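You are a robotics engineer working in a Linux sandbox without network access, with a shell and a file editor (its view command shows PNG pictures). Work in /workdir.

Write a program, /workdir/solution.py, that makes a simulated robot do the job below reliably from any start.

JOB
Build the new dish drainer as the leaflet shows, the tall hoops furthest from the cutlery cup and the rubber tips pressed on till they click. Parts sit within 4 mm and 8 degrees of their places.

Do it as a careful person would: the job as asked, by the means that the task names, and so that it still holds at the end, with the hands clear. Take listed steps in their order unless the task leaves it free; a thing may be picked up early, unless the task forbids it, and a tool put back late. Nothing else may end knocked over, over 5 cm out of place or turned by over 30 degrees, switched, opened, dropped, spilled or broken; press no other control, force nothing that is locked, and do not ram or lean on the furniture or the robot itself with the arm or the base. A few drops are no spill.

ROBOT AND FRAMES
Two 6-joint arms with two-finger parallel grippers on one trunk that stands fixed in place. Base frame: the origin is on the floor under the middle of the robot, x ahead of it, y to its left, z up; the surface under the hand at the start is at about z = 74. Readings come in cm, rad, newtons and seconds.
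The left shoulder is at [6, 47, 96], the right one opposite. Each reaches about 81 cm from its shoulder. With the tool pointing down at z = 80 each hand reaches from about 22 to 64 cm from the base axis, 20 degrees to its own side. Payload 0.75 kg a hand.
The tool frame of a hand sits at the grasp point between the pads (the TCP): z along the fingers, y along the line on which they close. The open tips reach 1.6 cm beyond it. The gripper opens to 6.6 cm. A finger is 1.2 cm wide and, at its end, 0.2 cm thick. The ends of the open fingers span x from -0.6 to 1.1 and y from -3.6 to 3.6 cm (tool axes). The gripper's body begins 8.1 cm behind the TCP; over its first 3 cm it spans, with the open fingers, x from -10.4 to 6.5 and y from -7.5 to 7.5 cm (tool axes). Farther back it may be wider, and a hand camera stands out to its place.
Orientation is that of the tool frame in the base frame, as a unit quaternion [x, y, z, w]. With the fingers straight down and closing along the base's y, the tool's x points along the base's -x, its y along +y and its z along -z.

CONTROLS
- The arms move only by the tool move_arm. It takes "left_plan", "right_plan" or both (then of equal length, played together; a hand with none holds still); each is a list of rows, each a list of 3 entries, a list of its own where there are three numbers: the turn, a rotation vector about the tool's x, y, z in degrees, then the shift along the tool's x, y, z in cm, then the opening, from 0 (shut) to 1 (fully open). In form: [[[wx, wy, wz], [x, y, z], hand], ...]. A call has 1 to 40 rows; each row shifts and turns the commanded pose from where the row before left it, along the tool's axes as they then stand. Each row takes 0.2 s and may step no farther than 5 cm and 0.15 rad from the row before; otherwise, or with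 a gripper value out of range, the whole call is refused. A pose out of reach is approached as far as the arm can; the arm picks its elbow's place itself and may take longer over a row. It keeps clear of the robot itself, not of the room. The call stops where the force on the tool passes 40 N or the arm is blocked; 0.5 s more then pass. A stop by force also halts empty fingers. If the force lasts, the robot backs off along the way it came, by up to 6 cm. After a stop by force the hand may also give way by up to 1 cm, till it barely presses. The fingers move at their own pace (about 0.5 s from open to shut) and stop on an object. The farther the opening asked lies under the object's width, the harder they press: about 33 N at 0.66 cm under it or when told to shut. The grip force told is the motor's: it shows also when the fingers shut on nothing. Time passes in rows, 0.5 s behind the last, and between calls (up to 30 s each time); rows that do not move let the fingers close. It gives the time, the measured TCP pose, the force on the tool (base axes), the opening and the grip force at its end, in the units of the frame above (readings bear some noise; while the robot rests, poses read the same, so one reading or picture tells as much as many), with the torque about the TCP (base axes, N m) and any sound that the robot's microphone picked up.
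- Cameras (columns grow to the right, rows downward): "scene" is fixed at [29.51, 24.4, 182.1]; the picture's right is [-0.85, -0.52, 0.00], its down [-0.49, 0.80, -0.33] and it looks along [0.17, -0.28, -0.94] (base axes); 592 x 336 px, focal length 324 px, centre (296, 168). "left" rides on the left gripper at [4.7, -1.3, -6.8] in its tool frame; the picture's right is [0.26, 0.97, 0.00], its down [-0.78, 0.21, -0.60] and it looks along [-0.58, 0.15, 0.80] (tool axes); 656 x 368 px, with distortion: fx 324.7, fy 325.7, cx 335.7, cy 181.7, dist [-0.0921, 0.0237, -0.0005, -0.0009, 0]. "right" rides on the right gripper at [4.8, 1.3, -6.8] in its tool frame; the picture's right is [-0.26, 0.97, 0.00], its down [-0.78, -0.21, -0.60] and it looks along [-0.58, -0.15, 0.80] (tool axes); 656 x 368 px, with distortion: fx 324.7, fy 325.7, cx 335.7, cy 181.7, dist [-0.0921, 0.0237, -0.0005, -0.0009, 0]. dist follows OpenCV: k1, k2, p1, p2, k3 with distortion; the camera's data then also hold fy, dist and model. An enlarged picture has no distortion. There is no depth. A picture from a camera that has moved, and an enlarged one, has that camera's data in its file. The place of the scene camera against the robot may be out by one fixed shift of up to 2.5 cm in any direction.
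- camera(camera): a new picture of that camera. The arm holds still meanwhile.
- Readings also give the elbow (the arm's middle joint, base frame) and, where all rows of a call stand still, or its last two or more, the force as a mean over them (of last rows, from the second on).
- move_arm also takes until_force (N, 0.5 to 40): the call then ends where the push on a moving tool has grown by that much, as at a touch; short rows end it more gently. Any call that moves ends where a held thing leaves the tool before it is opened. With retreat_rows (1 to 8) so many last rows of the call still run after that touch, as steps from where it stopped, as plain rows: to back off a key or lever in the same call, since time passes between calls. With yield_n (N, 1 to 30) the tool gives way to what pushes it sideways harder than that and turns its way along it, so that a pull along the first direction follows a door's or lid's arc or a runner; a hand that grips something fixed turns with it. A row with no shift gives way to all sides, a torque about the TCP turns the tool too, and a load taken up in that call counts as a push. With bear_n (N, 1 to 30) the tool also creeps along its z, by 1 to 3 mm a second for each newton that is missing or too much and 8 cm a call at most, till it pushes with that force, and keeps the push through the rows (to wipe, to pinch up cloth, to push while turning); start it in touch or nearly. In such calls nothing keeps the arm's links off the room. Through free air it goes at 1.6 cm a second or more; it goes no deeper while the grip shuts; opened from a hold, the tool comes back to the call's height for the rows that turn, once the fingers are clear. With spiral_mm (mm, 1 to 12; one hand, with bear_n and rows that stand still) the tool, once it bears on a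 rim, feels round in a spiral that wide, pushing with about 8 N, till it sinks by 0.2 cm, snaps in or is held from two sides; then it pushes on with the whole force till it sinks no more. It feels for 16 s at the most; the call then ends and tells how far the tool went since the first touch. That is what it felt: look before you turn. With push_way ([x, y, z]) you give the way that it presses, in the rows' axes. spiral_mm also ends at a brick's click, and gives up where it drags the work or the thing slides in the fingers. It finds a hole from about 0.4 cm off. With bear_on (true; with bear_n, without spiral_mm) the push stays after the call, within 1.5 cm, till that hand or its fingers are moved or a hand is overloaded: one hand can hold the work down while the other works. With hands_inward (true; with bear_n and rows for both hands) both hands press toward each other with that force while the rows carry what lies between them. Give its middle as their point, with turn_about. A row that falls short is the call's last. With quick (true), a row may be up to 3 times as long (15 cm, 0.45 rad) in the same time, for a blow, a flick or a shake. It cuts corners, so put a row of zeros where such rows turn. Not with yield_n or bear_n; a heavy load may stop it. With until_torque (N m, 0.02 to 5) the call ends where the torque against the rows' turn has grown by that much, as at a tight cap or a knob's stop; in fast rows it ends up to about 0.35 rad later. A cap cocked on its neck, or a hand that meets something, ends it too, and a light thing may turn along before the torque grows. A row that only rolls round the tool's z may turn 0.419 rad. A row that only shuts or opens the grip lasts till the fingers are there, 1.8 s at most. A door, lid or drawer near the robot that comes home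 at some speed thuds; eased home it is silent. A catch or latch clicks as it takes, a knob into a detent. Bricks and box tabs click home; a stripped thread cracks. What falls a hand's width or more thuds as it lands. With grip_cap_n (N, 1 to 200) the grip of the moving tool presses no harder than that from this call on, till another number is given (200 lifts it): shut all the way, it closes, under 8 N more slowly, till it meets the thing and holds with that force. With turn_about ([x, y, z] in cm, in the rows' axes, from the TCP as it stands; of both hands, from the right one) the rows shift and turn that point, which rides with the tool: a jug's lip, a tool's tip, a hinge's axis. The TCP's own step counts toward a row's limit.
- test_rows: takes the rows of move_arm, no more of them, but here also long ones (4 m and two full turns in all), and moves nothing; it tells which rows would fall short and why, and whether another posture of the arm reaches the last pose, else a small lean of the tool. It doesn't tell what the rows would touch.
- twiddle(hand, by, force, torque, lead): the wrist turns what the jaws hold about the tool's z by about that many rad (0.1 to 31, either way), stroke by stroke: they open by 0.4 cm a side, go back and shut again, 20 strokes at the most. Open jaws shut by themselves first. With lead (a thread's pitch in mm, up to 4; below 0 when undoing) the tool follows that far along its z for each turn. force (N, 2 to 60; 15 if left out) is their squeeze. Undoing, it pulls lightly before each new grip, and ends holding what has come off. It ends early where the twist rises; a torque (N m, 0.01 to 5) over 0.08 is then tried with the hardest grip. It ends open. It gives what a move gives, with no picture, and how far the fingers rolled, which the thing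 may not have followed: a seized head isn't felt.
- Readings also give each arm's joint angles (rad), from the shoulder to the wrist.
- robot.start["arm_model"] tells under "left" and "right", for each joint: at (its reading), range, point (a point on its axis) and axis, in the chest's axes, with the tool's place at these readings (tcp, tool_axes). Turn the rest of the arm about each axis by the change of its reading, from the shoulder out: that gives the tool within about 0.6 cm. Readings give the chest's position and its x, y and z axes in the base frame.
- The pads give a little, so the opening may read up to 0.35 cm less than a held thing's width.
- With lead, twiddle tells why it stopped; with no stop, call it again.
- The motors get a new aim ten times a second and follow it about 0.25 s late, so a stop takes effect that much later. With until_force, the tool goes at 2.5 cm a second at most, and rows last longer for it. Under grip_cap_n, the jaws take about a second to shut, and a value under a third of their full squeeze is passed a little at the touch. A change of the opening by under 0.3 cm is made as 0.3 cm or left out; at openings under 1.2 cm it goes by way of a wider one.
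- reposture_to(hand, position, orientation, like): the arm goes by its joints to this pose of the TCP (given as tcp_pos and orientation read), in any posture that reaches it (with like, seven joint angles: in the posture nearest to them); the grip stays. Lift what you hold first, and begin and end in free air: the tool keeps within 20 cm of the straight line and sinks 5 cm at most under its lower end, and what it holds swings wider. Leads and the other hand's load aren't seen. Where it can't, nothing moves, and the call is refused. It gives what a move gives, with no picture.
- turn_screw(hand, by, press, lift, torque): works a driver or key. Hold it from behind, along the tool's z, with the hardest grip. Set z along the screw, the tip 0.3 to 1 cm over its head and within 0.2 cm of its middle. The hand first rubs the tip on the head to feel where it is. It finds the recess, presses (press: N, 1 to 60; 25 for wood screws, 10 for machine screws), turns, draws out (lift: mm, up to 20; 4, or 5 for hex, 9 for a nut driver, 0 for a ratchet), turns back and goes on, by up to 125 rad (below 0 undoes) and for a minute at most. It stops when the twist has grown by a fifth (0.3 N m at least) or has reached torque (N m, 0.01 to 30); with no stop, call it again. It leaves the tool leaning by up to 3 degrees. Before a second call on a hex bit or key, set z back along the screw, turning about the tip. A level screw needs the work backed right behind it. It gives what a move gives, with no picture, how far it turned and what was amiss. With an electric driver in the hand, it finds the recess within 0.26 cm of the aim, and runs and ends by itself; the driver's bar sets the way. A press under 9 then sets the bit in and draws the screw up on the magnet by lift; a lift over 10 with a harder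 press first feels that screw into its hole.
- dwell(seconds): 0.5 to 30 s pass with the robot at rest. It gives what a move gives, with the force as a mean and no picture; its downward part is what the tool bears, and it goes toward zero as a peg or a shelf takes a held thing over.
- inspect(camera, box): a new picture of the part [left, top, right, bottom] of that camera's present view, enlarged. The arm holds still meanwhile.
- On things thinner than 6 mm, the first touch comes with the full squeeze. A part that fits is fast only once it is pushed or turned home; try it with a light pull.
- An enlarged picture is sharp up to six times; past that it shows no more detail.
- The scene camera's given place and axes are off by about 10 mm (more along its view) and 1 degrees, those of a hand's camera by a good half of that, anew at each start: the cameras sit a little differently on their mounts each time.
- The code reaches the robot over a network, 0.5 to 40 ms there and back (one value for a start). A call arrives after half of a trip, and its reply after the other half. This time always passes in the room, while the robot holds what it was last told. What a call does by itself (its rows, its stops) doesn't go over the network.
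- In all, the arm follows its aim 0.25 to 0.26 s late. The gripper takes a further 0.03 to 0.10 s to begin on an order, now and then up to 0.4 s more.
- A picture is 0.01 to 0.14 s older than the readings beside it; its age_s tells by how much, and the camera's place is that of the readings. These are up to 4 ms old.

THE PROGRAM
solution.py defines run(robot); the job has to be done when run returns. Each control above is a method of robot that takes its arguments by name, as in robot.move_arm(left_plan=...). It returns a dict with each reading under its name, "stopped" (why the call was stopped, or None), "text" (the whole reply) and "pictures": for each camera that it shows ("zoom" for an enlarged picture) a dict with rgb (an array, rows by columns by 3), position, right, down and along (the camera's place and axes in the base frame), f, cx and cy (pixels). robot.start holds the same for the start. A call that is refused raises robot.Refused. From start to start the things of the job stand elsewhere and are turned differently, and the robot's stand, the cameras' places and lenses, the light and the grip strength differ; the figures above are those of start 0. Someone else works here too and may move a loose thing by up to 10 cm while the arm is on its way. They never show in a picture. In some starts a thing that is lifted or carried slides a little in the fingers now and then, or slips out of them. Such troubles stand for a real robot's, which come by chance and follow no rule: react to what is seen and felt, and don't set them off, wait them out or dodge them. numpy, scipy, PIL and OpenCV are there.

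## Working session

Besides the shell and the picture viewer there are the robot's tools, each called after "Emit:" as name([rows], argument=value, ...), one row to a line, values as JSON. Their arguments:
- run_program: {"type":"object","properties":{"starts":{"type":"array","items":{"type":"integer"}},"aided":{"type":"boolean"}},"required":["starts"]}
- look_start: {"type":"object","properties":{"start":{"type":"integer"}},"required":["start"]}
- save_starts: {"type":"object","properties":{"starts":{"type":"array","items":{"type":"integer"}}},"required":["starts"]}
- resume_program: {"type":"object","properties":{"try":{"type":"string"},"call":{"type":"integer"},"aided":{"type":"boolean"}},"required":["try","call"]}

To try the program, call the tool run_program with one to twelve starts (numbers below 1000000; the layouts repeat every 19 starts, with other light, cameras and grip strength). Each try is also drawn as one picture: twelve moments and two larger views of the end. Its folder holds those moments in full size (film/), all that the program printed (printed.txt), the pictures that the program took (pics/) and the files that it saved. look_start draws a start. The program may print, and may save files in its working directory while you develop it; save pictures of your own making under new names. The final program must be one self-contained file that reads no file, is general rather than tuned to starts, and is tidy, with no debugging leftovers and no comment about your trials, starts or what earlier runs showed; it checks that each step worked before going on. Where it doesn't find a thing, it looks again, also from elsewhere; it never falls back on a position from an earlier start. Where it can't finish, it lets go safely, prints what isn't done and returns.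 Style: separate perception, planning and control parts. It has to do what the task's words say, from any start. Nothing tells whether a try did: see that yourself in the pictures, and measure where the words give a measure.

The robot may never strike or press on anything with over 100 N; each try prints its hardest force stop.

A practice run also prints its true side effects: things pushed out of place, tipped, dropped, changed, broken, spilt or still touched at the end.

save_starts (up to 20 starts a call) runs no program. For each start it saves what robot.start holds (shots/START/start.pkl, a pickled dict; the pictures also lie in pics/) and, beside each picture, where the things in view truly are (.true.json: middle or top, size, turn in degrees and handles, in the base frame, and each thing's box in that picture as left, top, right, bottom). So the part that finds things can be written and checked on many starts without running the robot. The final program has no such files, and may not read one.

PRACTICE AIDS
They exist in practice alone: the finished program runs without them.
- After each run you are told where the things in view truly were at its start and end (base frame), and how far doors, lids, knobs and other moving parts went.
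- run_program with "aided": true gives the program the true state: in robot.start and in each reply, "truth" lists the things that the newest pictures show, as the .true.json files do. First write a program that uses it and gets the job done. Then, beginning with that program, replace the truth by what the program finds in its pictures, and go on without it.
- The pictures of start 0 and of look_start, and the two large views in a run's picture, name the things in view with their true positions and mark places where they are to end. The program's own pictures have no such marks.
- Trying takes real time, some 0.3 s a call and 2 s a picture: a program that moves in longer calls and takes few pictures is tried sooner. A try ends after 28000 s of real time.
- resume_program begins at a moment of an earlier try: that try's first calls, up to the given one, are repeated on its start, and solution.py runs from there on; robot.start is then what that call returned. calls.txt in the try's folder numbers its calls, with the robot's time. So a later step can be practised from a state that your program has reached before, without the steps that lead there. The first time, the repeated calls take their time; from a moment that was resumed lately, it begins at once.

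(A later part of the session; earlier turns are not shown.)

```bash
cd /workdir && ls && ls runs | tail -5 && wc -l src/*.py
```

```text
__pycache__
build.py
dev
lg.py
mk.sh
mont.py
pics
runs
sh.py
shots
solution.py
src
start0
tile.py
view
022_start5
023_start4
023_start5
024_start4
024_start5
    34 src/00_head.py
    98 src/10_geometry.py
    81 src/15_body.py
    75 src/20_kit.py
    40 src/25_robot_shape.py
    91 src/30_kinematics.py
   127 src/40_view.py
   211 src/42_calib.py
   170 src/44_fit.py
    97 src/46_search.py
   140 src/50_world.py
    58 src/52_sights.py
   135 src/54_grasps.py
   130 src/56_plan.py
   138 src/70_arm.py
    54 src/72_mover.py
   157 src/74_inspector.py
   158 src/76_handler.py
   187 src/90_job.py
  2181 total
```

```bash
cd /workdir && cat lg.py && python3 lg.py 024 -q | head -150
```

```text
import sys,glob,re
# lg.py run [-q] : one line a seat, and all troubles
for r in sorted(sum([glob.glob('/workdir/runs/%s*'%a) for a in sys.argv[1:] if a[0]!='-'],[])):
    print('##',r.split('/')[-1]); cur=''; odd=False
    def flush():
        global cur,odd
        if cur and (odd or '-q' not in sys.argv): print(cur)
        cur=''; odd=False
    for l in open(r+'/log.txt'):
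        l=l.rstrip(); t=l[10:].strip(); call=l[:4].strip()
        if t.startswith('==== seat'): flush(); cur=t[10:].split(' real')[0]+':'
        elif t.startswith('> check'): flush(); cur='check:'
        elif t.startswith('> '): cur+=' '+t.split()[1][:4]+(re.findall(r' ([lr])\(',t) or [''])[0].upper()
        elif t.startswith('= _line_up'): cur+=' '+t.split('->')[1].strip()
        elif t.startswith('bear'): cur+=' b'+t.split()[1]
        elif t.startswith('= glance') and 'False' in t: cur+=' (glance q%s %s)'%(re.search(r'fit q([\d.]+)',t)[1],t.split()[-1][:3])
        elif t.startswith('SEATED'): cur+=' %.2f'%sum(float(x)**2 for x in t[t.index('[')+1:t.index(']')].split())**.5+'/'+t.split('lean ')[1].split()[0]
        elif t.startswith('= measure') and 'fit q' in t and float(re.search(r'fit q([\d.]+)',t)[1])<.55: cur+=' (q%s %s)'%(re.search(r'fit q([\d.]+)',t)[1],t.split()[-1][:3])
        elif t.startswith('!!') and 'heard: snap' in t and 'stopped' not in t and 'leant' not in t: cur+=' CLICK'
        elif t.startswith(('PRINT','!!','REFUSED','Traceback')) or 'Error' in l: cur+='\n    @%s %s\n   '%(call,t[:230] or l[:200]); odd=True
        elif t.startswith('find') and t.endswith('_find'): cur+='\n    @%s %s\n   '%(call,t[:100]+' '+t[-8:]); odd=True
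        elif t.startswith('END'): flush(); print(l)
    flush()
## 024_start4
 cali surv
    @74 find tip 2 of 3 [33.64 -34.87 74.40 h50 l0.3] [33.65 -29.35 74.41 h-80 l0.1] 001_find 001_find
   
12 post: pickR inseR 0.18
    @669 PRINT Looking again, as the post did not go in.
    reco inseR 0.05 0.08/0.2
17 cup: pickR inseR 0.06
    @937 PRINT Looking again, as the cup did not go in.
    reco inseR 0.06
    @959 PRINT Looking again, as the cup did not go in.
    reco inseR 0.02 0.18/0.2
check: 0.15/3.7 0.19/2.4 0.03/0.4 0.02/0.2 0.25/3.5 0.04/0.3 0.04/0.4 0.13/3.9 0.03/0.5 0.06/0.8 0.09/0.2 0.08/0.2 0.16/0.4 0.11/0.6 0.17/0.3 0.08/1.1 0.09/0.1 0.12/1.1 0.14/0.8
    @1090 PRINT The drainer is built.
   
1092 2071  END real 1114
## 024_start5
0 handle: pickL inseL 0.05
    @100 PRINT Looking again, as the handle did not go in.
    reco inseL 0.06 0.18/3.4
1 handle: pickL handR inseR 0.05
    @176 PRINT Looking again, as the handle did not go in.
    reco inseR 0.05 0.12/1.3
10 post: pickR inseR 0.08
    @568 PRINT Looking again, as the post did not go in.
    reco inseR 0.06 0.06/0.3
17 cup: pickR inseR 0.07
    @929 PRINT Looking again, as the cup did not go in.
    reco inseR 0.08
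    @968 PRINT Looking again, as the cup did not go in.
    reco inseR 0.08
    @1009 PRINT Looking again, as the cup did not go in.
    reco inseR 0.06
    @1029 PRINT Looking again, as the cup did not go in.
    reco inseR 0.05
    @1051 PRINT Looking again, as the cup did not go in.
    reco inseR 0.05 0.11/0.3
check: 0.14/3.2 0.15/1.7 0.25/3.7 0.27/3.5 0.05/0.2 0.26/3.5 0.06/0.3 0.07/0.2 0.05/0.4 0.03/0.6 0.08/0.4 0.10/0.2 0.03/0.2 0.06/0.2 0.04/1.2 0.08/0.3 0.23/0.6 0.06/1.1 0.13/1.0
    @1187 PRINT The drainer is built.
   
1189 2114  END real 1166
```

```bash
cd /workdir && cat src/00_head.py src/10_geometry.py src/15_body.py src/20_kit.py src/25_robot_shape.py src/30_kinematics.py
```

```text
"""Builds the dish drainer with two arms, in the order of its leaflet.

Lengths are in cm and angles in rad; poses are 4 x 4 matrices in the base frame.
"""
import collections
import contextlib
import copy
import functools
import itertools

import cv2
import numpy as np
from scipy import ndimage
from scipy.optimize import least_squares
from scipy.spatial import ConvexHull, cKDTree
from scipy.spatial.transform import Rotation

HANDS = ("left", "right")
OTHER = {"left": "right", "right": "left"}
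SIDE = {"left": -1, "right": 1}
X, Y, Z = np.eye(3)
FULL_OPENING = 6.6


class Trouble(Exception):
    """A step did not come out as it should."""


class Lost(Trouble):
    """A part is not where it was thought to be."""

    def __init__(self, part):
        super().__init__(f"the {part.kind.name} is not where it was")
        self.part = part
# ======================================================================================
# Geometry
# ======================================================================================
def pose(rotation=None, position=None):
    result = np.eye(4)
    if rotation is not None:
        result[:3, :3] = rotation
    if position is not None:
        result[:3, 3] = position
    return result


def inverse(frame):
    return pose(frame[:3, :3].T, -frame[:3, :3].T @ frame[:3, 3])


def apply(frame, points):
    return np.asarray(points, float) @ frame[:3, :3].T + frame[:3, 3]


def shifted(frame, shift):
    return pose(frame[:3, :3], frame[:3, 3] + shift)


def backed(tool, distance):
    return shifted(tool, -distance * tool[:3, 2])


def rotation(vector):
    return cv2.Rodrigues(np.asarray(vector, float))[0]


def rotation_vector(matrix):
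    return Rotation.from_matrix(matrix).as_rotvec()


def rot_x(angle):
    c, s = np.cos(angle), np.sin(angle)
    return np.array([[1.0, 0, 0], [0, c, -s], [0, s, c]])


def rot_y(angle):
    c, s = np.cos(angle), np.sin(angle)
    return np.array([[c, 0, s], [0, 1.0, 0], [-s, 0, c]])


def rot_z(angle):
    c, s = np.cos(angle), np.sin(angle)
    return np.array([[c, -s, 0], [s, c, 0], [0, 0, 1.0]])


def unit(vector):
    vector = np.asarray(vector, float)
    return vector / np.maximum(np.linalg.norm(vector, axis=-1, keepdims=True), 1e-12)


def cross(a, b):
    return np.array([a[1] * b[2] - a[2] * b[1], a[2] * b[0] - a[0] * b[2], a[0] * b[1] - a[1] * b[0]])


def axes(z_axis, y_axis):
    """The rotation with this z axis and a y axis as near to the given one as can be."""
    z_axis = unit(z_axis)
    y_axis = unit(y_axis - z_axis * np.dot(y_axis, z_axis))
    return np.column_stack([cross(y_axis, z_axis), y_axis, z_axis])


def nudged(frame, step):
    """The frame turned by step[:3] and shifted by step[3:6], both in its own axes."""
    return frame @ pose(rotation(step[:3]), step[3:6])


def between(start, end, share):
    turn = rotation_vector(start[:3, :3].T @ end[:3, :3])
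    return pose(start[:3, :3] @ rotation(turn * share), start[:3, 3] + (end[:3, 3] - start[:3, 3]) * share)


def gap(a, b):
    """Distance and angle between two poses."""
    cosine = (np.trace(a[:3, :3].T @ b[:3, :3]) - 1) / 2
    return np.linalg.norm(a[:3, 3] - b[:3, 3]), np.arccos(np.clip(cosine, -1, 1))


def heading(frame):
    return np.arctan2(frame[1, 0], frame[0, 0])


def lean(frame):
    return np.arccos(np.clip(frame[2, 2], -1, 1))


def wrapped(angle, period=2 * np.pi):
    return (angle + period / 2) % period - period / 2


def bearing(azimuth, tilt):
    """The direction that leans by tilt from straight down toward this azimuth."""
    return np.array([np.cos(azimuth) * np.sin(tilt), np.sin(azimuth) * np.sin(tilt), -np.cos(tilt)])
def block(low, high):
    return np.array(list(itertools.product(*zip(low, high))), float)


def lathe(profile, sides=24):
    """The corners of a round piece about z with these (radius, height) pairs."""
    angles = np.arange(sides) * 2 * np.pi / sides
    return np.array([[r * np.cos(a), r * np.sin(a), z] for r, z in profile for a in angles])


def rod(start, end, radius, sides=12):
    along = np.subtract(end, start)
    return apply(pose(axes(along, Y), start), lathe([(radius, 0), (radius, np.linalg.norm(along))], sides))


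def tub(levels, corner):
    """The corners of a piece with round upright edges and these (length, width, height) levels."""
    ring = lathe([(corner, 0)], 16) @ rot_z(np.pi / 16).T
    return np.vstack([ring + np.sign(ring) * [length / 2 - corner, width / 2 - corner, 0] + [0, 0, z]
                      for length, width, z in levels])


class Body:
    """A rigid thing made of convex pieces, each given by its material and its corners.

    Its marks are the points by which its pose is judged: the corners of its box, or the ends of its axis.
    """

    def __init__(self, pieces, spacing=0.4, hollow=False, turned=False):
        self.materials = [material for material, _ in pieces]
        self.pieces = [corners for _, corners in pieces]
        self.corners = np.vstack(self.pieces)
        ends = np.cumsum([len(corners) for corners in self.pieces])
        self.spans = [slice(end - len(corners), end) for end, corners in zip(ends, self.pieces)]
        self.low, self.high = self.corners.min(axis=0), self.corners.max(axis=0)
        self.middle, self.box = (self.low + self.high) / 2, block(self.low, self.high)
        self.marks = self.box * Z if turned else self.box
        self.feet, self.size = self.marks[::2], np.linalg.norm(self.high - self.low)
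        self.spacing, self.hollow = spacing, hollow

    def faces(self):
        """The planes of all pieces, and the index at which each piece's planes begin."""
        planes = [np.unique(ConvexHull(corners).equations.round(4), axis=0) for corners in self.pieces]
        return np.vstack(planes), np.cumsum([0] + [len(group) for group in planes[:-1]])

    def cloud(self):
        """Points spread over the surface."""
        points = []
        for corners in self.pieces:
            hull = ConvexHull(corners)
            for (a, b, c), plane in zip(corners[hull.simplices], hull.equations):
                if not (self.hollow and plane[2] > 0.9):
                    count = int(max(np.linalg.norm([b - a, c - a, c - b], axis=1)) / self.spacing * 1.5) + 1
                    i, j = np.nonzero(np.add.outer(np.arange(count + 1), np.arange(count + 1)) <= count)
                    points.append(a + np.outer(i / count, b - a) + np.outer(j / count, c - a))
        points = np.vstack(points)
        return points[np.unique(np.floor(points / self.spacing), axis=0, return_index=True)[1]]

    def core(self):
        """For each material, some points spread through the inside."""
        points = np.random.default_rng(0).uniform(self.low, self.high, (12000, 3))
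        planes, firsts = self.faces
        depths = np.maximum.reduceat(planes[:, :3] @ points.T + planes[:, 3:], firsts)
        inside = depths.min(axis=0) < -0.12
        points, materials = points[inside], np.array(self.materials)[depths.argmin(axis=0)[inside]]
        chosen = np.sort(np.unique(np.floor((points - self.low) / 0.9), axis=0, return_index=True)[1])[:48]
        return {material: points[chosen][materials[chosen] == material] for material in set(materials[chosen])}

    def distances(self, points):
        """A lower bound of each point's distance from the body; below zero inside it."""
        planes, firsts = self.faces
        return np.maximum.reduceat(planes[:, :3] @ points.T + planes[:, 3:], firsts).min(axis=0)

    def clearance(self, frame, points, enough):
        """How far these points stay from the body at this pose, up to enough."""
        local = (points - frame[:3, 3]) @ frame[:3, :3]
        local = local[np.all(abs(local - self.middle) < self.high - self.middle + enough, axis=1)]
        return self.distances(local).min(initial=enough)
# ======================================================================================
# The kit. The deck's x runs along it toward the cup; each part has its origin at its foot.
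# ======================================================================================
TABLE_Z = 74.0
TRAY_FLOOR, DECK_FLOOR = 0.4, 1.4
HOOP_PITCH, HOOP_SPAN, HANDLE_SPAN = 2.6, 9.0, 11.0
SOCKETS = np.array(
    [[-12.5 + HOOP_PITCH * i, -4.0 + s * HOOP_SPAN / 2, 2.9, 0.335, 0.7] for i in range(8) for s in (-1, 1)]
    + [[16.0 * end, s * HANDLE_SPAN / 2, 2.9, 0.335, 0.7] for end in (-1, 1) for s in (-1, 1)]
    + [[-10.98 + 7.495 * i, 8.18, 3.0, 0.75, 1.1] for i in range(3)])


def arch(span, height, corner):
    """The pieces of a wire bent into two legs and a bar."""
    side = [[span / 2, 0, 0]] + [[span / 2 - corner * (1 - np.cos(a)), 0, height - corner * (1 - np.sin(a))]
                                 for a in np.linspace(0, np.pi / 2, 5)]
    line = np.array(side + [[-x, y, z] for x, y, z in side[::-1]])
    return [("black", rod(a, b, 0.275)) for a, b in zip(line, line[1:])]


# Turns: how many turns about its upright axis leave a part alike. Depth: how far it goes into its place.
# Stands: whether it may be set down on the table.
Kind = collections.namedtuple("Kind", "name turns depth stands body")
HANDLE = Kind("handle", 2, 1.6, False,
              Body(arch(HANDLE_SPAN, 5.15, 1.0) + [("beech", rod([-4.17, 0, 5.15], [4.17, 0, 5.15], 0.8, 24))]))
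TALL_HOOP = Kind("tall hoop", 2, 1.6, False, Body(arch(HOOP_SPAN, 9.5, 2.0)))
LOW_HOOP = Kind("low hoop", 2, 1.6, False, Body(arch(HOOP_SPAN, 6.0, 2.0)))
POST = Kind("post", 24, 1.6, False, Body(
    [("beech", lathe([(0.68, 0), (0.68, 11.0)])), ("beech", lathe([(0.43, 11.0), (0.43, 12.05)]))], turned=True))
TIP = Kind("tip", 24, 1.1, True, Body([("teal", lathe([(0.93, 0), (0.93, 1.62), (0.62, 2.0)]))], turned=True))
DISH = Kind("sponge dish", 2, 0.9, True, Body([("black", tub([(6.95, 5.5, 0), (7.0, 5.6, 2.52)], 0.62))], hollow=True))
CUP = Kind("cup", 2, 1.2, True, Body([("black", tub([(10.95, 5.5, 0), (11.0, 5.6, 7.85)], 0.62))], hollow=True))
DIVIDER = Kind("divider", 2, 7.6, False, Body([("teal", np.vstack(
    [block((-x, -0.18, z), (x, 0.18, z)) for x, z in [(2.4, 0), (2.4, 7.65), (1.54, 9.62), (1.25, 9.82)]]))]))
CUP_SEAT, DISH_SEAT = (11.03, -4.5), (11.03, 6.8)


def frame_walls(seat, length, top):
    half = np.array([3.18, length / 2])
    return [("deck", block((*(seat + low), DECK_FLOOR), (*(seat + high), top)))
            for side in (-1, 1) for way in np.eye(2)
            for low, high in [(-half * (1 - way) + side * way * (half - 0.33), half * (1 - way) + side * way * half)]]


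DECK = Body([("deck", lathe([(r, DECK_FLOOR), (r, 3.0)], 12) + [u, v, 0]) for u, v, _, _, r in SOCKETS]
            + frame_walls(CUP_SEAT, 11.75, 2.6) + frame_walls(DISH_SEAT, 7.7, 2.25))
HOLES = Body([("hole", lathe([(r, z)]) + [u, v, 0]) for u, v, z, r, _ in SOCKETS])
DECK_PLATE = Body([("deck", block((-17.5, -12, 0), (17.5, 12, DECK_FLOOR)))])
LEAFLET = Body([("deck", np.vstack([block((-27, 14, 0), (27, 45, 0)), block((-27, 24, 32), (27, 45, 32))]))])

# Where the trays are looked for first: their middles against the deck, and what they should hold.
TRAYS = [((-34, -2.5), [HANDLE, TALL_HOOP, LOW_HOOP]), ((31, -2), [CUP, DISH, DIVIDER, POST, TIP])]


def holder_height(kind):
    """How much of a part's foot is hidden by what keeps it upright on its tray."""
    return 0.0 if kind.stands else 1.7


class Seat:
    """The place of one part, on the deck or on the part in another seat."""

    def __init__(self, kind, position, turn=np.pi / 2, base=None):
        self.kind, self.base, self.relative = kind, base, pose(rot_z(turn), position)
        self.part = None


def leaflet_steps():
    """All seats, in the order in which they are filled."""
    handles = [Seat(HANDLE, [u, 0, DECK_FLOOR]) for u in SOCKETS[16:20:2, 0]]
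    hoops = [Seat(TALL_HOOP if k < 4 else LOW_HOOP, [u, -4.0, DECK_FLOOR]) for k, u in enumerate(SOCKETS[:16:2, 0])]
    posts = [Seat(POST, [u, v, DECK_FLOOR]) for u, v in SOCKETS[[21, 20, 22], :2]]
    tips = [Seat(TIP, [0, 0, 11.0], base=post) for post in posts]
    dish, cup = Seat(DISH, [*DISH_SEAT, DECK_FLOOR]), Seat(CUP, [*CUP_SEAT, DECK_FLOOR])
    return [*handles, *hoops, *posts, *tips, dish, cup, Seat(DIVIDER, [0, 0, 0.3], base=cup)]
# ======================================================================================
# The robot's own shape
# ======================================================================================
# A finger's cross-sections: tool z, from x, to x, inner and outer face beyond the half opening.
FINGER = [(1.75, -0.45, 0.85, 0.0, 0.22), (-4.8, -3.15, 2.2, 0.55, 2.9), (-7.2, -2.4, 2.0, 0.6, 2.9)]
LINKS = [Body([("robot", block((-8, -4, -4), (4, 4, 33)))], 2.0),
         Body([("robot", block((-3, -4, -3), (3, 4, 32.5)))], 2.0),
         Body([("robot", block((-3, -3.5, -2.5), (4.5, 3.5, 7)))], 1.5)]


@functools.cache
def palm_body(hand):
    side = SIDE[hand]
    blocks = [((-3.1, -7.6, -9.8), (1.9, 7.6, -7.1)), ((-4.1, -2.4, -13.8), (3.0, 2.4, -8.4)),
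              ((-12.5, -2.8, -14.5), (-4.0, 2.8, -9.3)), ((1.8, -0.2 * side, -9.4), (6.5, 2.8 * side, -6.8))]
    return Body([("robot", block(*corners)) for corners in blocks], 1.0)


@functools.cache
def _finger_body(tenths):
    pieces = []
    for side in (-1, 1):
        rings = [block((x0, side * (tenths / 20 + inner), z), (x1, side * (tenths / 20 + outer), z))
                 for z, x0, x1, inner, outer in FINGER]
        pieces += [np.vstack(rings), np.vstack([rings[1], block((1.5, rings[1][0, 1], -5.6), (2.7, rings[1][2, 1], -3.4))])]
    return Body([("robot", corners) for corners in pieces], 0.5)


def finger_body(opening):
    return _finger_body(int(round(opening * 10)))


PLATFORM = Body([("robot", block((-25, -60, 60), (18, 60, 83.3)))]
                + [("robot", block((-4, y - 7, 83), (13, y + 7, 101))) for y in (-47, 47)])


def arm_things(hand, chain, q, opening):
    """The (body, pose) pairs of an arm at these readings, from the upper arm to the fingers."""
    tool = chain.tool(q)
    return [*zip(LINKS, chain.frames(q + chain.error[:6])), (palm_body(hand), tool), (finger_body(opening), tool)]
# ======================================================================================
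# Kinematics
# ======================================================================================
class Chain:
    """One arm's six joints: as the motors read them, and as they truly stand."""

    # How far the true arm may differ from the told one: joint offsets, shift and tilt of the base,
    # lengths of the upper arm and the forearm, and sag of four joints.
    SPREAD = np.r_[np.radians([2.0, 0.5, 0.5, 5.0, 1.5, 5.0]), [0.2] * 3, [0.005] * 2, [0.1] * 2, [0.005] * 4]

    def __init__(self, hand, start):
        model = start["arm_model"][hand]
        used = [0, 1, 3, 4, 5, 6]
        points = np.array(model["point"])
        upper = points[3] - points[1]
        self.side = SIDE[hand]
        self.shoulder = np.round(np.array(start["chest position"]) + points[1], 1)
        self.upper = np.linalg.norm(upper)
        self.crank = np.arctan2(np.hypot(*upper[:2]), upper[2]) - model["at"][1]
        self.fore = round(np.linalg.norm(points[5] - points[3]), 1)
        self.hand = round(np.linalg.norm(model["tcp"] - points[5]), 1)
        self.limits = np.array(model["range"])[used]
        self.limits[[2, 4], 0] = self.crank + 0.2, 0.2
        self.error = np.zeros(len(self.SPREAD))

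    def frames(self, q, longer=(0.0, 0.0)):
        """Upper arm, forearm, wrist and tool frames at these angles; each has its z along the link."""
        s = self.side
        base = rot_z(s * q[0])
        upper = base @ rot_y(q[1] + self.crank)
        fore = base @ rot_y(q[1] + q[2])
        rolled = fore @ rot_z(s * q[3])
        wrist = rolled @ rot_y(q[4])
        elbow_at = self.shoulder + upper[:, 2] * (self.upper + longer[0])
        wrist_at = elbow_at + fore[:, 2] * (self.fore + longer[1])
        return (pose(upper, self.shoulder), pose(rolled, elbow_at), pose(wrist, wrist_at),
                pose(wrist @ rot_z(s * q[5]), wrist_at + wrist[:, 2] * self.hand))

    def forward(self, q):
        return self.frames(q)[3]

    def solve(self, tools):
        """The elbow-up angles that give these tool poses; a pose that is too far gets a stretched arm."""
        wrist = tools[..., :3, 3] - self.hand * tools[..., :3, 2] - self.shoulder
        reach, height = np.hypot(wrist[..., 0], wrist[..., 1]), wrist[..., 2]
        bend = np.arccos(np.clip((reach ** 2 + height ** 2 - self.upper ** 2 - self.fore ** 2)
                                 / (2 * self.upper * self.fore), -1, 1))
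        rise = np.arctan2(reach, height) - np.arctan2(self.fore * np.sin(bend), self.upper + self.fore * np.cos(bend))
        azimuth = np.arctan2(wrist[..., 1], wrist[..., 0])
        forearm = Rotation.from_euler("ZY", np.c_[np.ravel(azimuth), np.ravel(rise + bend)]).as_matrix()
        m = forearm.reshape(azimuth.shape + (3, 3)).swapaxes(-1, -2) @ tools[..., :3, :3]
        return np.stack([self.side * azimuth, rise - self.crank, bend + self.crank,
                         self.side * np.arctan2(m[..., 1, 2], m[..., 0, 2]), np.arccos(np.clip(m[..., 2, 2], -1, 1)),
                         self.side * np.arctan2(m[..., 2, 1], -m[..., 2, 0])], axis=-1)

    def jacobian(self, q):
        """Shift (rows 0 to 2) and turn (rows 3 to 5) of the tool for each joint, in base axes."""
        upper, fore, wrist, tool = self.frames(q)
        joints = [(self.side * Z, upper), (upper[:3, 1], upper), (upper[:3, 1], fore),
                  (self.side * fore[:3, 2], wrist), (wrist[:3, 1], wrist), (self.side * wrist[:3, 2], wrist)]
        return np.array([np.r_[cross(axis, tool[:3, 3] - at[:3, 3]), axis] for axis, at in joints]).T

    def room(self, q):
        """How far these readings stay from the joints' stops and from stretched postures."""
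        return np.minimum(q - self.limits[:, 0], self.limits[:, 1] - q).min(axis=-1)

    def load(self, q):
        """How the arm's weight bears on each joint; about 1 with the links beyond it level."""
        s, c = np.sin(q[1] + q[2]), np.cos(q[1] + q[2])
        hand = np.sin(q[4]) * np.cos(q[3]) * c + np.cos(q[4]) * s
        return np.array([0, np.sin(q[1] + self.crank) + 0.7 * s + 0.15 * hand, s + 0.2 * hand,
                         -np.sin(q[4]) * np.sin(q[3]) * s, np.cos(q[4]) * np.cos(q[3]) * s + np.sin(q[4]) * c, 0])

    def tool(self, q):
        """The true tool pose at these readings."""
        error = self.error
        tool = self.frames(q + error[:6] + np.r_[0, error[13:], 0] * self.load(q), error[11:13])[3]
        tilt = rot_x(error[9]) @ rot_y(error[10])
        return pose(tilt @ tool[:3, :3], tilt @ (tool[:3, 3] - self.shoulder) + self.shoulder + error[6:9])

    def reach(self, tools):
        """Readings at which the tool has these poses to a few millimetres, wherever they leave room."""
        return wrapped(self.solve(tools) - self.error[:6])

    def exact(self, tool, q):
        """The readings near q at which the tool truly has this pose."""
        for _ in range(3):
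            at = self.tool(q)
            miss = np.r_[tool[:3, 3] - at[:3, 3], rotation_vector(tool[:3, :3] @ at[:3, :3].T)]
            q = q + np.linalg.solve(self.jacobian(q + self.error[:6]), miss)
        return q
```

```bash
cd /workdir && cat src/70_arm.py src/72_mover.py src/74_inspector.py
```

```text
# ======================================================================================
# Control: one arm
# ======================================================================================
class Arm:
    """Drives one arm by its joints, making up for their sag and friction."""

    SAG = np.array([0, 0.015, 0.010, 0.011, 0.007, 0])
    FRICTION = np.array([0.0045, 0.001, 0.0072, 0.0028, 0.0016, 0.0055])
    LOADED_FRICTION = np.array([0, 0.0095, 0, 0, 0, 0])
    STIFFNESS = 100 * np.array([120, 225, 200, 45, 70, 10])

    def __init__(self, robot, hand):
        self.robot, self.hand = robot, hand
        self.chain = Chain(hand, robot.start)
        self.camera = HandCamera(robot, hand, self.chain)
        self.read(robot.start)
        self.trim, self.way = np.zeros(6), np.zeros(6)
        self.aim, self.jaws, self.in_step = self.q, 1.0, False
        self.gripped, self.snaps = 0.0, 0

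    def read(self, reply):
        self.reply = reply
        self.q = joint_reading(reply, self.hand, self.chain)
        self.opening = reply[self.hand + "_opening"]

    @property
    def tool(self):
        return self.chain.tool(self.q)

    @property
    def emptied(self):
        """Whether what the jaws had gripped has gone."""
        return self.opening < 0.4 * self.gripped

    def shape(self, q=None, opening=None):
        return arm_things(self.hand, self.chain, self.q if q is None else q, self.opening if opening is None else opening)

    def _aim_for(self, q):
        """The command that brings the joints to q, each coming the way it last went."""
        load = self.chain.load(q)
        return q - self.SAG * load + self.way * (self.FRICTION + self.LOADED_FRICTION * abs(load)) + self.trim

    def _rows(self, aim, pace):
        """Rows that take the command to these joint angles."""
        count = 1
        while True:
            poses = [self.chain.forward(self.aim + (aim - self.aim) * k / count) for k in range(count + 1)]
            steps = [inverse(a) @ b for a, b in zip(poses, poses[1:])]
            worst = max(np.max(np.divide(gap(np.eye(4), step), (4.8, 0.145))) for step in steps) / pace
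            if worst <= 1:
                self.aim = aim
                return [[np.degrees(rotation_vector(step[:3, :3])).tolist(), step[:3, 3].tolist(), self.jaws]
                        for step in steps]
            count = max(count + 1, int(count * worst))

    def _still(self, count):
        return [[[0, 0, 0], [0, 0, 0], self.jaws]] * count

    def _play(self, rows):
        for first in range(0, len(rows), 40):
            self.read(self.robot.move_arm(**{self.hand + "_plan": rows[first:first + 40]}))
            self.snaps += any(line.startswith("heard") and ("snap" in line or "click" in line)
                              for line in self.reply["text"].splitlines())
            if self.reply["stopped"] or "out of reach" in self.reply["text"]:
                self.way[:], self.aim, self.in_step = 0, self.q, False
                raise Trouble(f"the {self.hand} arm stopped: {self.reply['stopped'] or 'out of reach'}")
            if self.emptied:
                raise Trouble(f"the {self.hand} hand has lost what it held")

    def synchronise(self):
        """Makes the robot's command the same as the one kept here. Needs free air."""
        self.trim[:] = 0
        self.aim = self._aim_for(self.q)
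        tool = self.chain.forward(self.aim)
        try:
            self.read(self.robot.reposture_to(hand=self.hand, position=tool[:3, 3].tolist(),
                                              orientation=Rotation.from_matrix(tool[:3, :3]).as_quat().tolist(),
                                              like=np.insert(self.aim, 2, 0).tolist()))
            self.in_step = True
        except self.robot.Refused:
            self.aim = self.q

    def follow(self, path, pace=1.0, pause=0, learn=0.0):
        """Goes through these joint readings, with pause rows of rest at each."""
        rows, last = [], self.q
        for q in path:
            self.way = np.clip((q - last) / 0.0015, -1, 1)
            rows += self._rows(self._aim_for(q), pace) + self._still(pause)
            last = q
        self._play(rows)
        self.trim = np.clip(self.trim + learn * (last - self.q), -0.02, 0.02)

    def readings_for(self, tool):
        return self.chain.exact(tool, self.q)

    def glide(self, tool, speed=6.0):
        """Goes to this pose along a straight line."""
        start, path = self.tool, [self.q]
        count = int(max(np.divide(gap(start, tool), (1.0, 0.08)))) + 1
        for k in range(1, count + 1):
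            path.append(self.chain.exact(between(start, tool, k / count), path[-1]))
        if self.chain.room(np.array(path[1:])).min() < -0.12:
            raise Trouble(f"the {self.hand} arm cannot go straight there")
        self.follow(path[1:], speed / 24)

    def miss(self, tool, points):
        """By how much these points of the tool would have to move for it to be at this pose."""
        return apply(tool, points) - apply(self.tool, points)

    def settle(self, tool, points, tolerance, tries=6):
        """Brings these points of the tool within tolerance of their places. Gives the miss that is left."""
        for attempt in range(tries + 1):
            miss = np.linalg.norm(self.miss(tool, points) * (1, 1, 0.4), axis=1).max()
            if miss < tolerance or attempt == tries:
                return miss
            self.follow([self.readings_for(tool)], learn=0.5)

    def bear(self, q, force):
        """Bends the soft joints so that the tool, held up at readings q, presses straight down with this force."""
        torques = -force * self.chain.jacobian(q)[2]
        self._play(self._rows(self._aim_for(q) + torques / self.STIFFNESS, 0.15))

    def set_jaws(self, opening):
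        """Opens or shuts the jaws to this width."""
        jaws = float(np.clip(opening / FULL_OPENING, 0, 1))
        if jaws != self.jaws:
            self.jaws, self.gripped = jaws, 0.0
            self._play(self._still(1))

    def grip(self):
        """Shuts the jaws, and gives the width at which they stop."""
        self.set_jaws(0)
        self.gripped = self.opening
        return self.gripped

    def feel(self):
        """Stands still for a moment, so that the jaws follow what they hold."""
        self.read(self.robot.dwell(seconds=1.0))
# ======================================================================================
# Control: moving through free air
# ======================================================================================
class Mover:
    """Takes the arms from place to place, clear of the things and of each other."""

    def __init__(self, world):
        self.world = world

    def withdraw(self, arm):
        """Takes an arm out from among the things: an empty hand first back along its fingers, and then up."""
        space, held = Space(self.world, arm), self.world.held_by(arm)
        if space.clearance(arm.q, arm.opening) < 0.8 * ROOMY:
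            if not held and space.clearance(arm.q, arm.opening) < 0.9:
                arm.glide(backed(arm.tool, STAND_OFF), 5)
            arm.glide(space.way_out(arm.tool, Z, arm.opening), 8)

    def travel(self, arm, q):
        """Goes to these readings. Tells whether there was a way."""
        if not arm.in_step:
            arm.synchronise()
        path = Space(self.world, arm).route(arm.q, q, arm.opening)
        if path is not None and abs(q - arm.q).max() > 0.002:
            arm.trim *= 0.3
            arm.follow(path, 0.7 if self.world.held_by(arm) else 1.0, pause=1, learn=0.5)
            arm.in_step &= bool(abs(arm.q - q).max() < 0.03)
        return path is not None

    def park(self, arm):
        """Takes an arm up and to its own side."""
        self.withdraw(arm)
        for x, y, z in [(30, 40, 34), (24, 46, 38), (38, 34, 38)]:
            if self.travel(arm, arm.chain.reach(pose(axes(-Z, Y), [x, -y * SIDE[arm.hand], self.world.table + z]))):
                return
        raise Trouble(f"the {arm.hand} arm finds no way aside")

    def bring(self, arm, tool, onward=()):
        """Goes to this pose; the other arm makes room for that, and for going on to the onward poses."""
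        other = self.world.other(arm)
        self.withdraw(arm)
        q = arm.chain.exact(tool, arm.chain.reach(tool))
        if not self.world.held_by(other):
            near = Space(self.world, arm, [*self.world.parts, DECK])
            alone = Space(self.world, arm, [*self.world.parts, DECK], [])
            postures = [q, *map(arm.chain.reach, onward)]
            if any(near.clearance(at, arm.opening) < alone.clearance(at, arm.opening) for at in postures):
                self.park(other)
            if self.travel(arm, q):
                return
            self.park(other)
        if not self.travel(arm, q):
            self.park(arm)
            if not self.travel(arm, q):
                raise Trouble(f"the {arm.hand} arm finds no free way")
# ======================================================================================
# Control: looking
# ======================================================================================
def resting(part):
    """The subject for a part that no hand holds."""
    frame, turn = part.pose, 0.04 if part.kind.turns == 2 else 1e-3
    hidden = part.kind.depth + 0.1 if part.placed and part.kind is not TIP else holder_height(part.kind)
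    return Subject(part.body, frame, frame, (0.04, 0.04, turn, 0.15, 0.15, 0.3), frame[2, 3] + hidden if lean(frame) < 0.25 else 0)


class Inspector:
    """Moves the hands' cameras to good places and brings the world up to date from what they show."""

    GOOD, FAIR = 0.65, 0.4

    def __init__(self, world, mover):
        self.world, self.mover, self.sights = world, mover, Sights(world)

    def _snap(self, arm, subject=None):
        if subject:
            reach = subject.body.box + np.sign(subject.body.box - subject.body.middle)
            view = arm.camera.zoom(apply(subject.guess, reach), arm.q)
        else:
            view = arm.camera.whole()
        view.blockers = self.world.robot_in_view(arm, view.q)
        return view

    def _free(self, arm):
        self.mover.withdraw(arm)
        arm.set_jaws(FULL_OPENING)

    def _visit(self, arm, ranked):
        """Goes to the best of these postures to which there is a way. Gives what is known after a look from there."""
        return next((known for q, known in ranked[:5] if self.mover.travel(arm, q)), None)

    def calibrate(self):
        """Finds the deck, and fits both arms and their cameras to pictures of its sockets from many postures."""
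        world = self.world
        calibration = Calibration({hand: arm.camera for hand, arm in world.arms.items()})
        for hand, arm in world.arms.items():
            for attempt in range(40):
                if calibration.count(hand) >= 10:
                    break
                found = bool(calibration.stays) and attempt % 8 < 7
                middle = calibration.deck[:3, 3] if found else np.array([46, 0, world.table])
                postures = self.sights.around(arm, middle + [-2, 0, 2], (24, 36), 1.0 if found else 0.6, 10, 5 if found else 3 + attempt / 2)
                if self._visit(arm, [(q, True) for q in itertools.islice(postures, 5)]):
                    if calibration.add(arm.camera.whole(), middle):
                        world.table, world.deck = calibration.table, calibration.deck
                        world.leaflet = stay_pose(calibration.stays[0], world.table)
            if calibration.count(hand) < 6:
                raise Trouble("the deck was not found")
            self.mover.park(arm)

    def seek(self, arms, low, high, count=6):
        """A search over this box, made of new pictures from these arms, or None if they cannot look there."""
        points = np.array(list(itertools.product(*np.linspace(0.9 * low + 0.1 * high, 0.1 * low + 0.9 * high, 5).T)))
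        known, views = np.zeros((len(points), 3, 3)), []
        for arm in arms:
            self._free(arm)
            for _ in range(count // len(arms)):
                after = self._visit(arm, self.sights.for_region(arm, points, known))
                if after is not None:
                    known = after
                    views.append(self._snap(arm))
        return Search(views, low, high, self.world.table) if len(views) > 1 else None

    def _fit(self, views, subject):
        fit = Fit(views, subject)
        if fit.quality > self.GOOD:
            return fit
        wide = Fit(views, subject._replace(spread=np.multiply(subject.spread, 3.5)))
        return max(fit, Fit(views, subject._replace(guess=wide.pose)), key=lambda fit: fit.quality)

    def measure(self, arm, subject, without, steepest=1.3, fewest=2):
        """The fit of a subject to new pictures from this arm, or None if it does not show."""
        self._free(arm)
        things, views, fit = self.world.things(without), [], None
        known = np.diag(1 / np.square(subject.spread))
        while len(views) < fewest + 2:
            known = self._visit(arm, self.sights.for_subject(arm, subject, things, known, steepest, not views))
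            if known is None:
                break
            views.append(covered(self._snap(arm, subject), things))
            if len(views) >= fewest:
                fit = self._fit(views, subject)
                if fit.quality < self.GOOD and len(views) > fewest:
                    fit = max(fit, self._fit(views[-fewest:], subject), key=lambda fit: fit.quality)
                if fit.quality > self.GOOD and fit.doubt < 0.07:
                    break
        return fit if fit and fit.quality > self.FAIR else None

    def _update(self, arm, part, subject):
        fit = self.measure(arm, subject, [part])
        if not fit:
            raise Lost(part)
        part.pose = fit.pose

    def in_hand(self, part):
        """Measures with the other hand's camera how a part sits in the fingers."""
        subject = Subject(part.body, part.pose, backed(part.holder.tool, -0.5), (0.05, 0.08, 0.04, 0.3, 0.15, 0.3), 0)
        self._update(self.world.other(part.holder), part, subject)

    def at_rest(self, arm, part):
        """Measures a part that no hand holds."""
        self._update(arm, part, resting(part))

    def near_hand(self, part):
        """Searches all round the fingers for a part that has swung in them. Tells whether it is there."""
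        arm, reach = part.holder, part.body.size + 1
        search = self.seek([self.world.other(arm)], arm.tool[:3, 3] - reach, arm.tool[:3, 3] + reach, 4)
        for frame in search.find(part.kind, 1, self.world.things([part]), upright=False) if search else []:
            if part.body.clearance(frame, apply(arm.tool, np.outer([-1, 0, 1], Z)), 9) < 1:
                part.pose = frame
                return True
        return False

    def glance(self, arm, part):
        """Tells whether a part shows, from where the hand stands, as it should, and then corrects its pose a little."""
        subject = resting(part)._replace(pivot=backed(arm.tool, -STAND_OFF), spread=(0.02, 0.02, 0.03, 0.15, 0.2, 0.06))
        fit = Fit([covered(self._snap(arm), self.world.things([part]))], subject)
        if fit.quality > self.GOOD:
            part.pose = fit.pose
        return fit.quality > self.GOOD

    def overview(self, parts):
        """Looks over the deck, and gives those of these parts that do not show clearly where they should be."""
        world, unclear = self.world, []
        corners = apply(world.deck, block((-17, -12, 1), (17, 12, 13)))
        views = []
        for arm in world.arms.values():
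            search = self.seek([arm], corners.min(axis=0), corners.max(axis=0), 3)
            views += search.views if search else []
            self.mover.park(arm)
        for part in parts:
            fit = Fit([covered(view, world.things([part])) for view in views], resting(part)) if views else None
            if fit and fit.quality > self.GOOD and fit.doubt < 0.12:
                part.pose = fit.pose
            else:
                unclear.append(part)
        return unclear

    def deck(self, arm):
        """Checks where the deck stands, and finds it anew if it has been moved. Tells how far it has gone."""
        world, before = self.world, self.world.deck
        guess, spread = before, (1e-4, 1e-4, 0.008, 0.15, 0.15, 0.03)
        for _ in range(5):
            fit = self.measure(arm, Subject(HOLES, guess, guess, spread, 0), [DECK], 0.8, fewest=1)
            if fit:
                moved = np.linalg.norm((apply(fit.pose, HOLES.box) - apply(before, HOLES.box))[:, :2], axis=1).max()
                if moved > 0.15:
                    world.deck = stay_pose([*fit.pose[:2, 3], heading(fit.pose)], world.table)
                return moved
            places, _ = find_rings(self._snap(arm), world.table + SOCKETS[0, 2], before[:2, 3], hidden=3)
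            if pairs := match_sockets(places):
                guess = world.deck = stay_pose(pattern_stay(pairs[0], places[pairs[1]]), world.table)
        raise Trouble("the deck was not found again")
```

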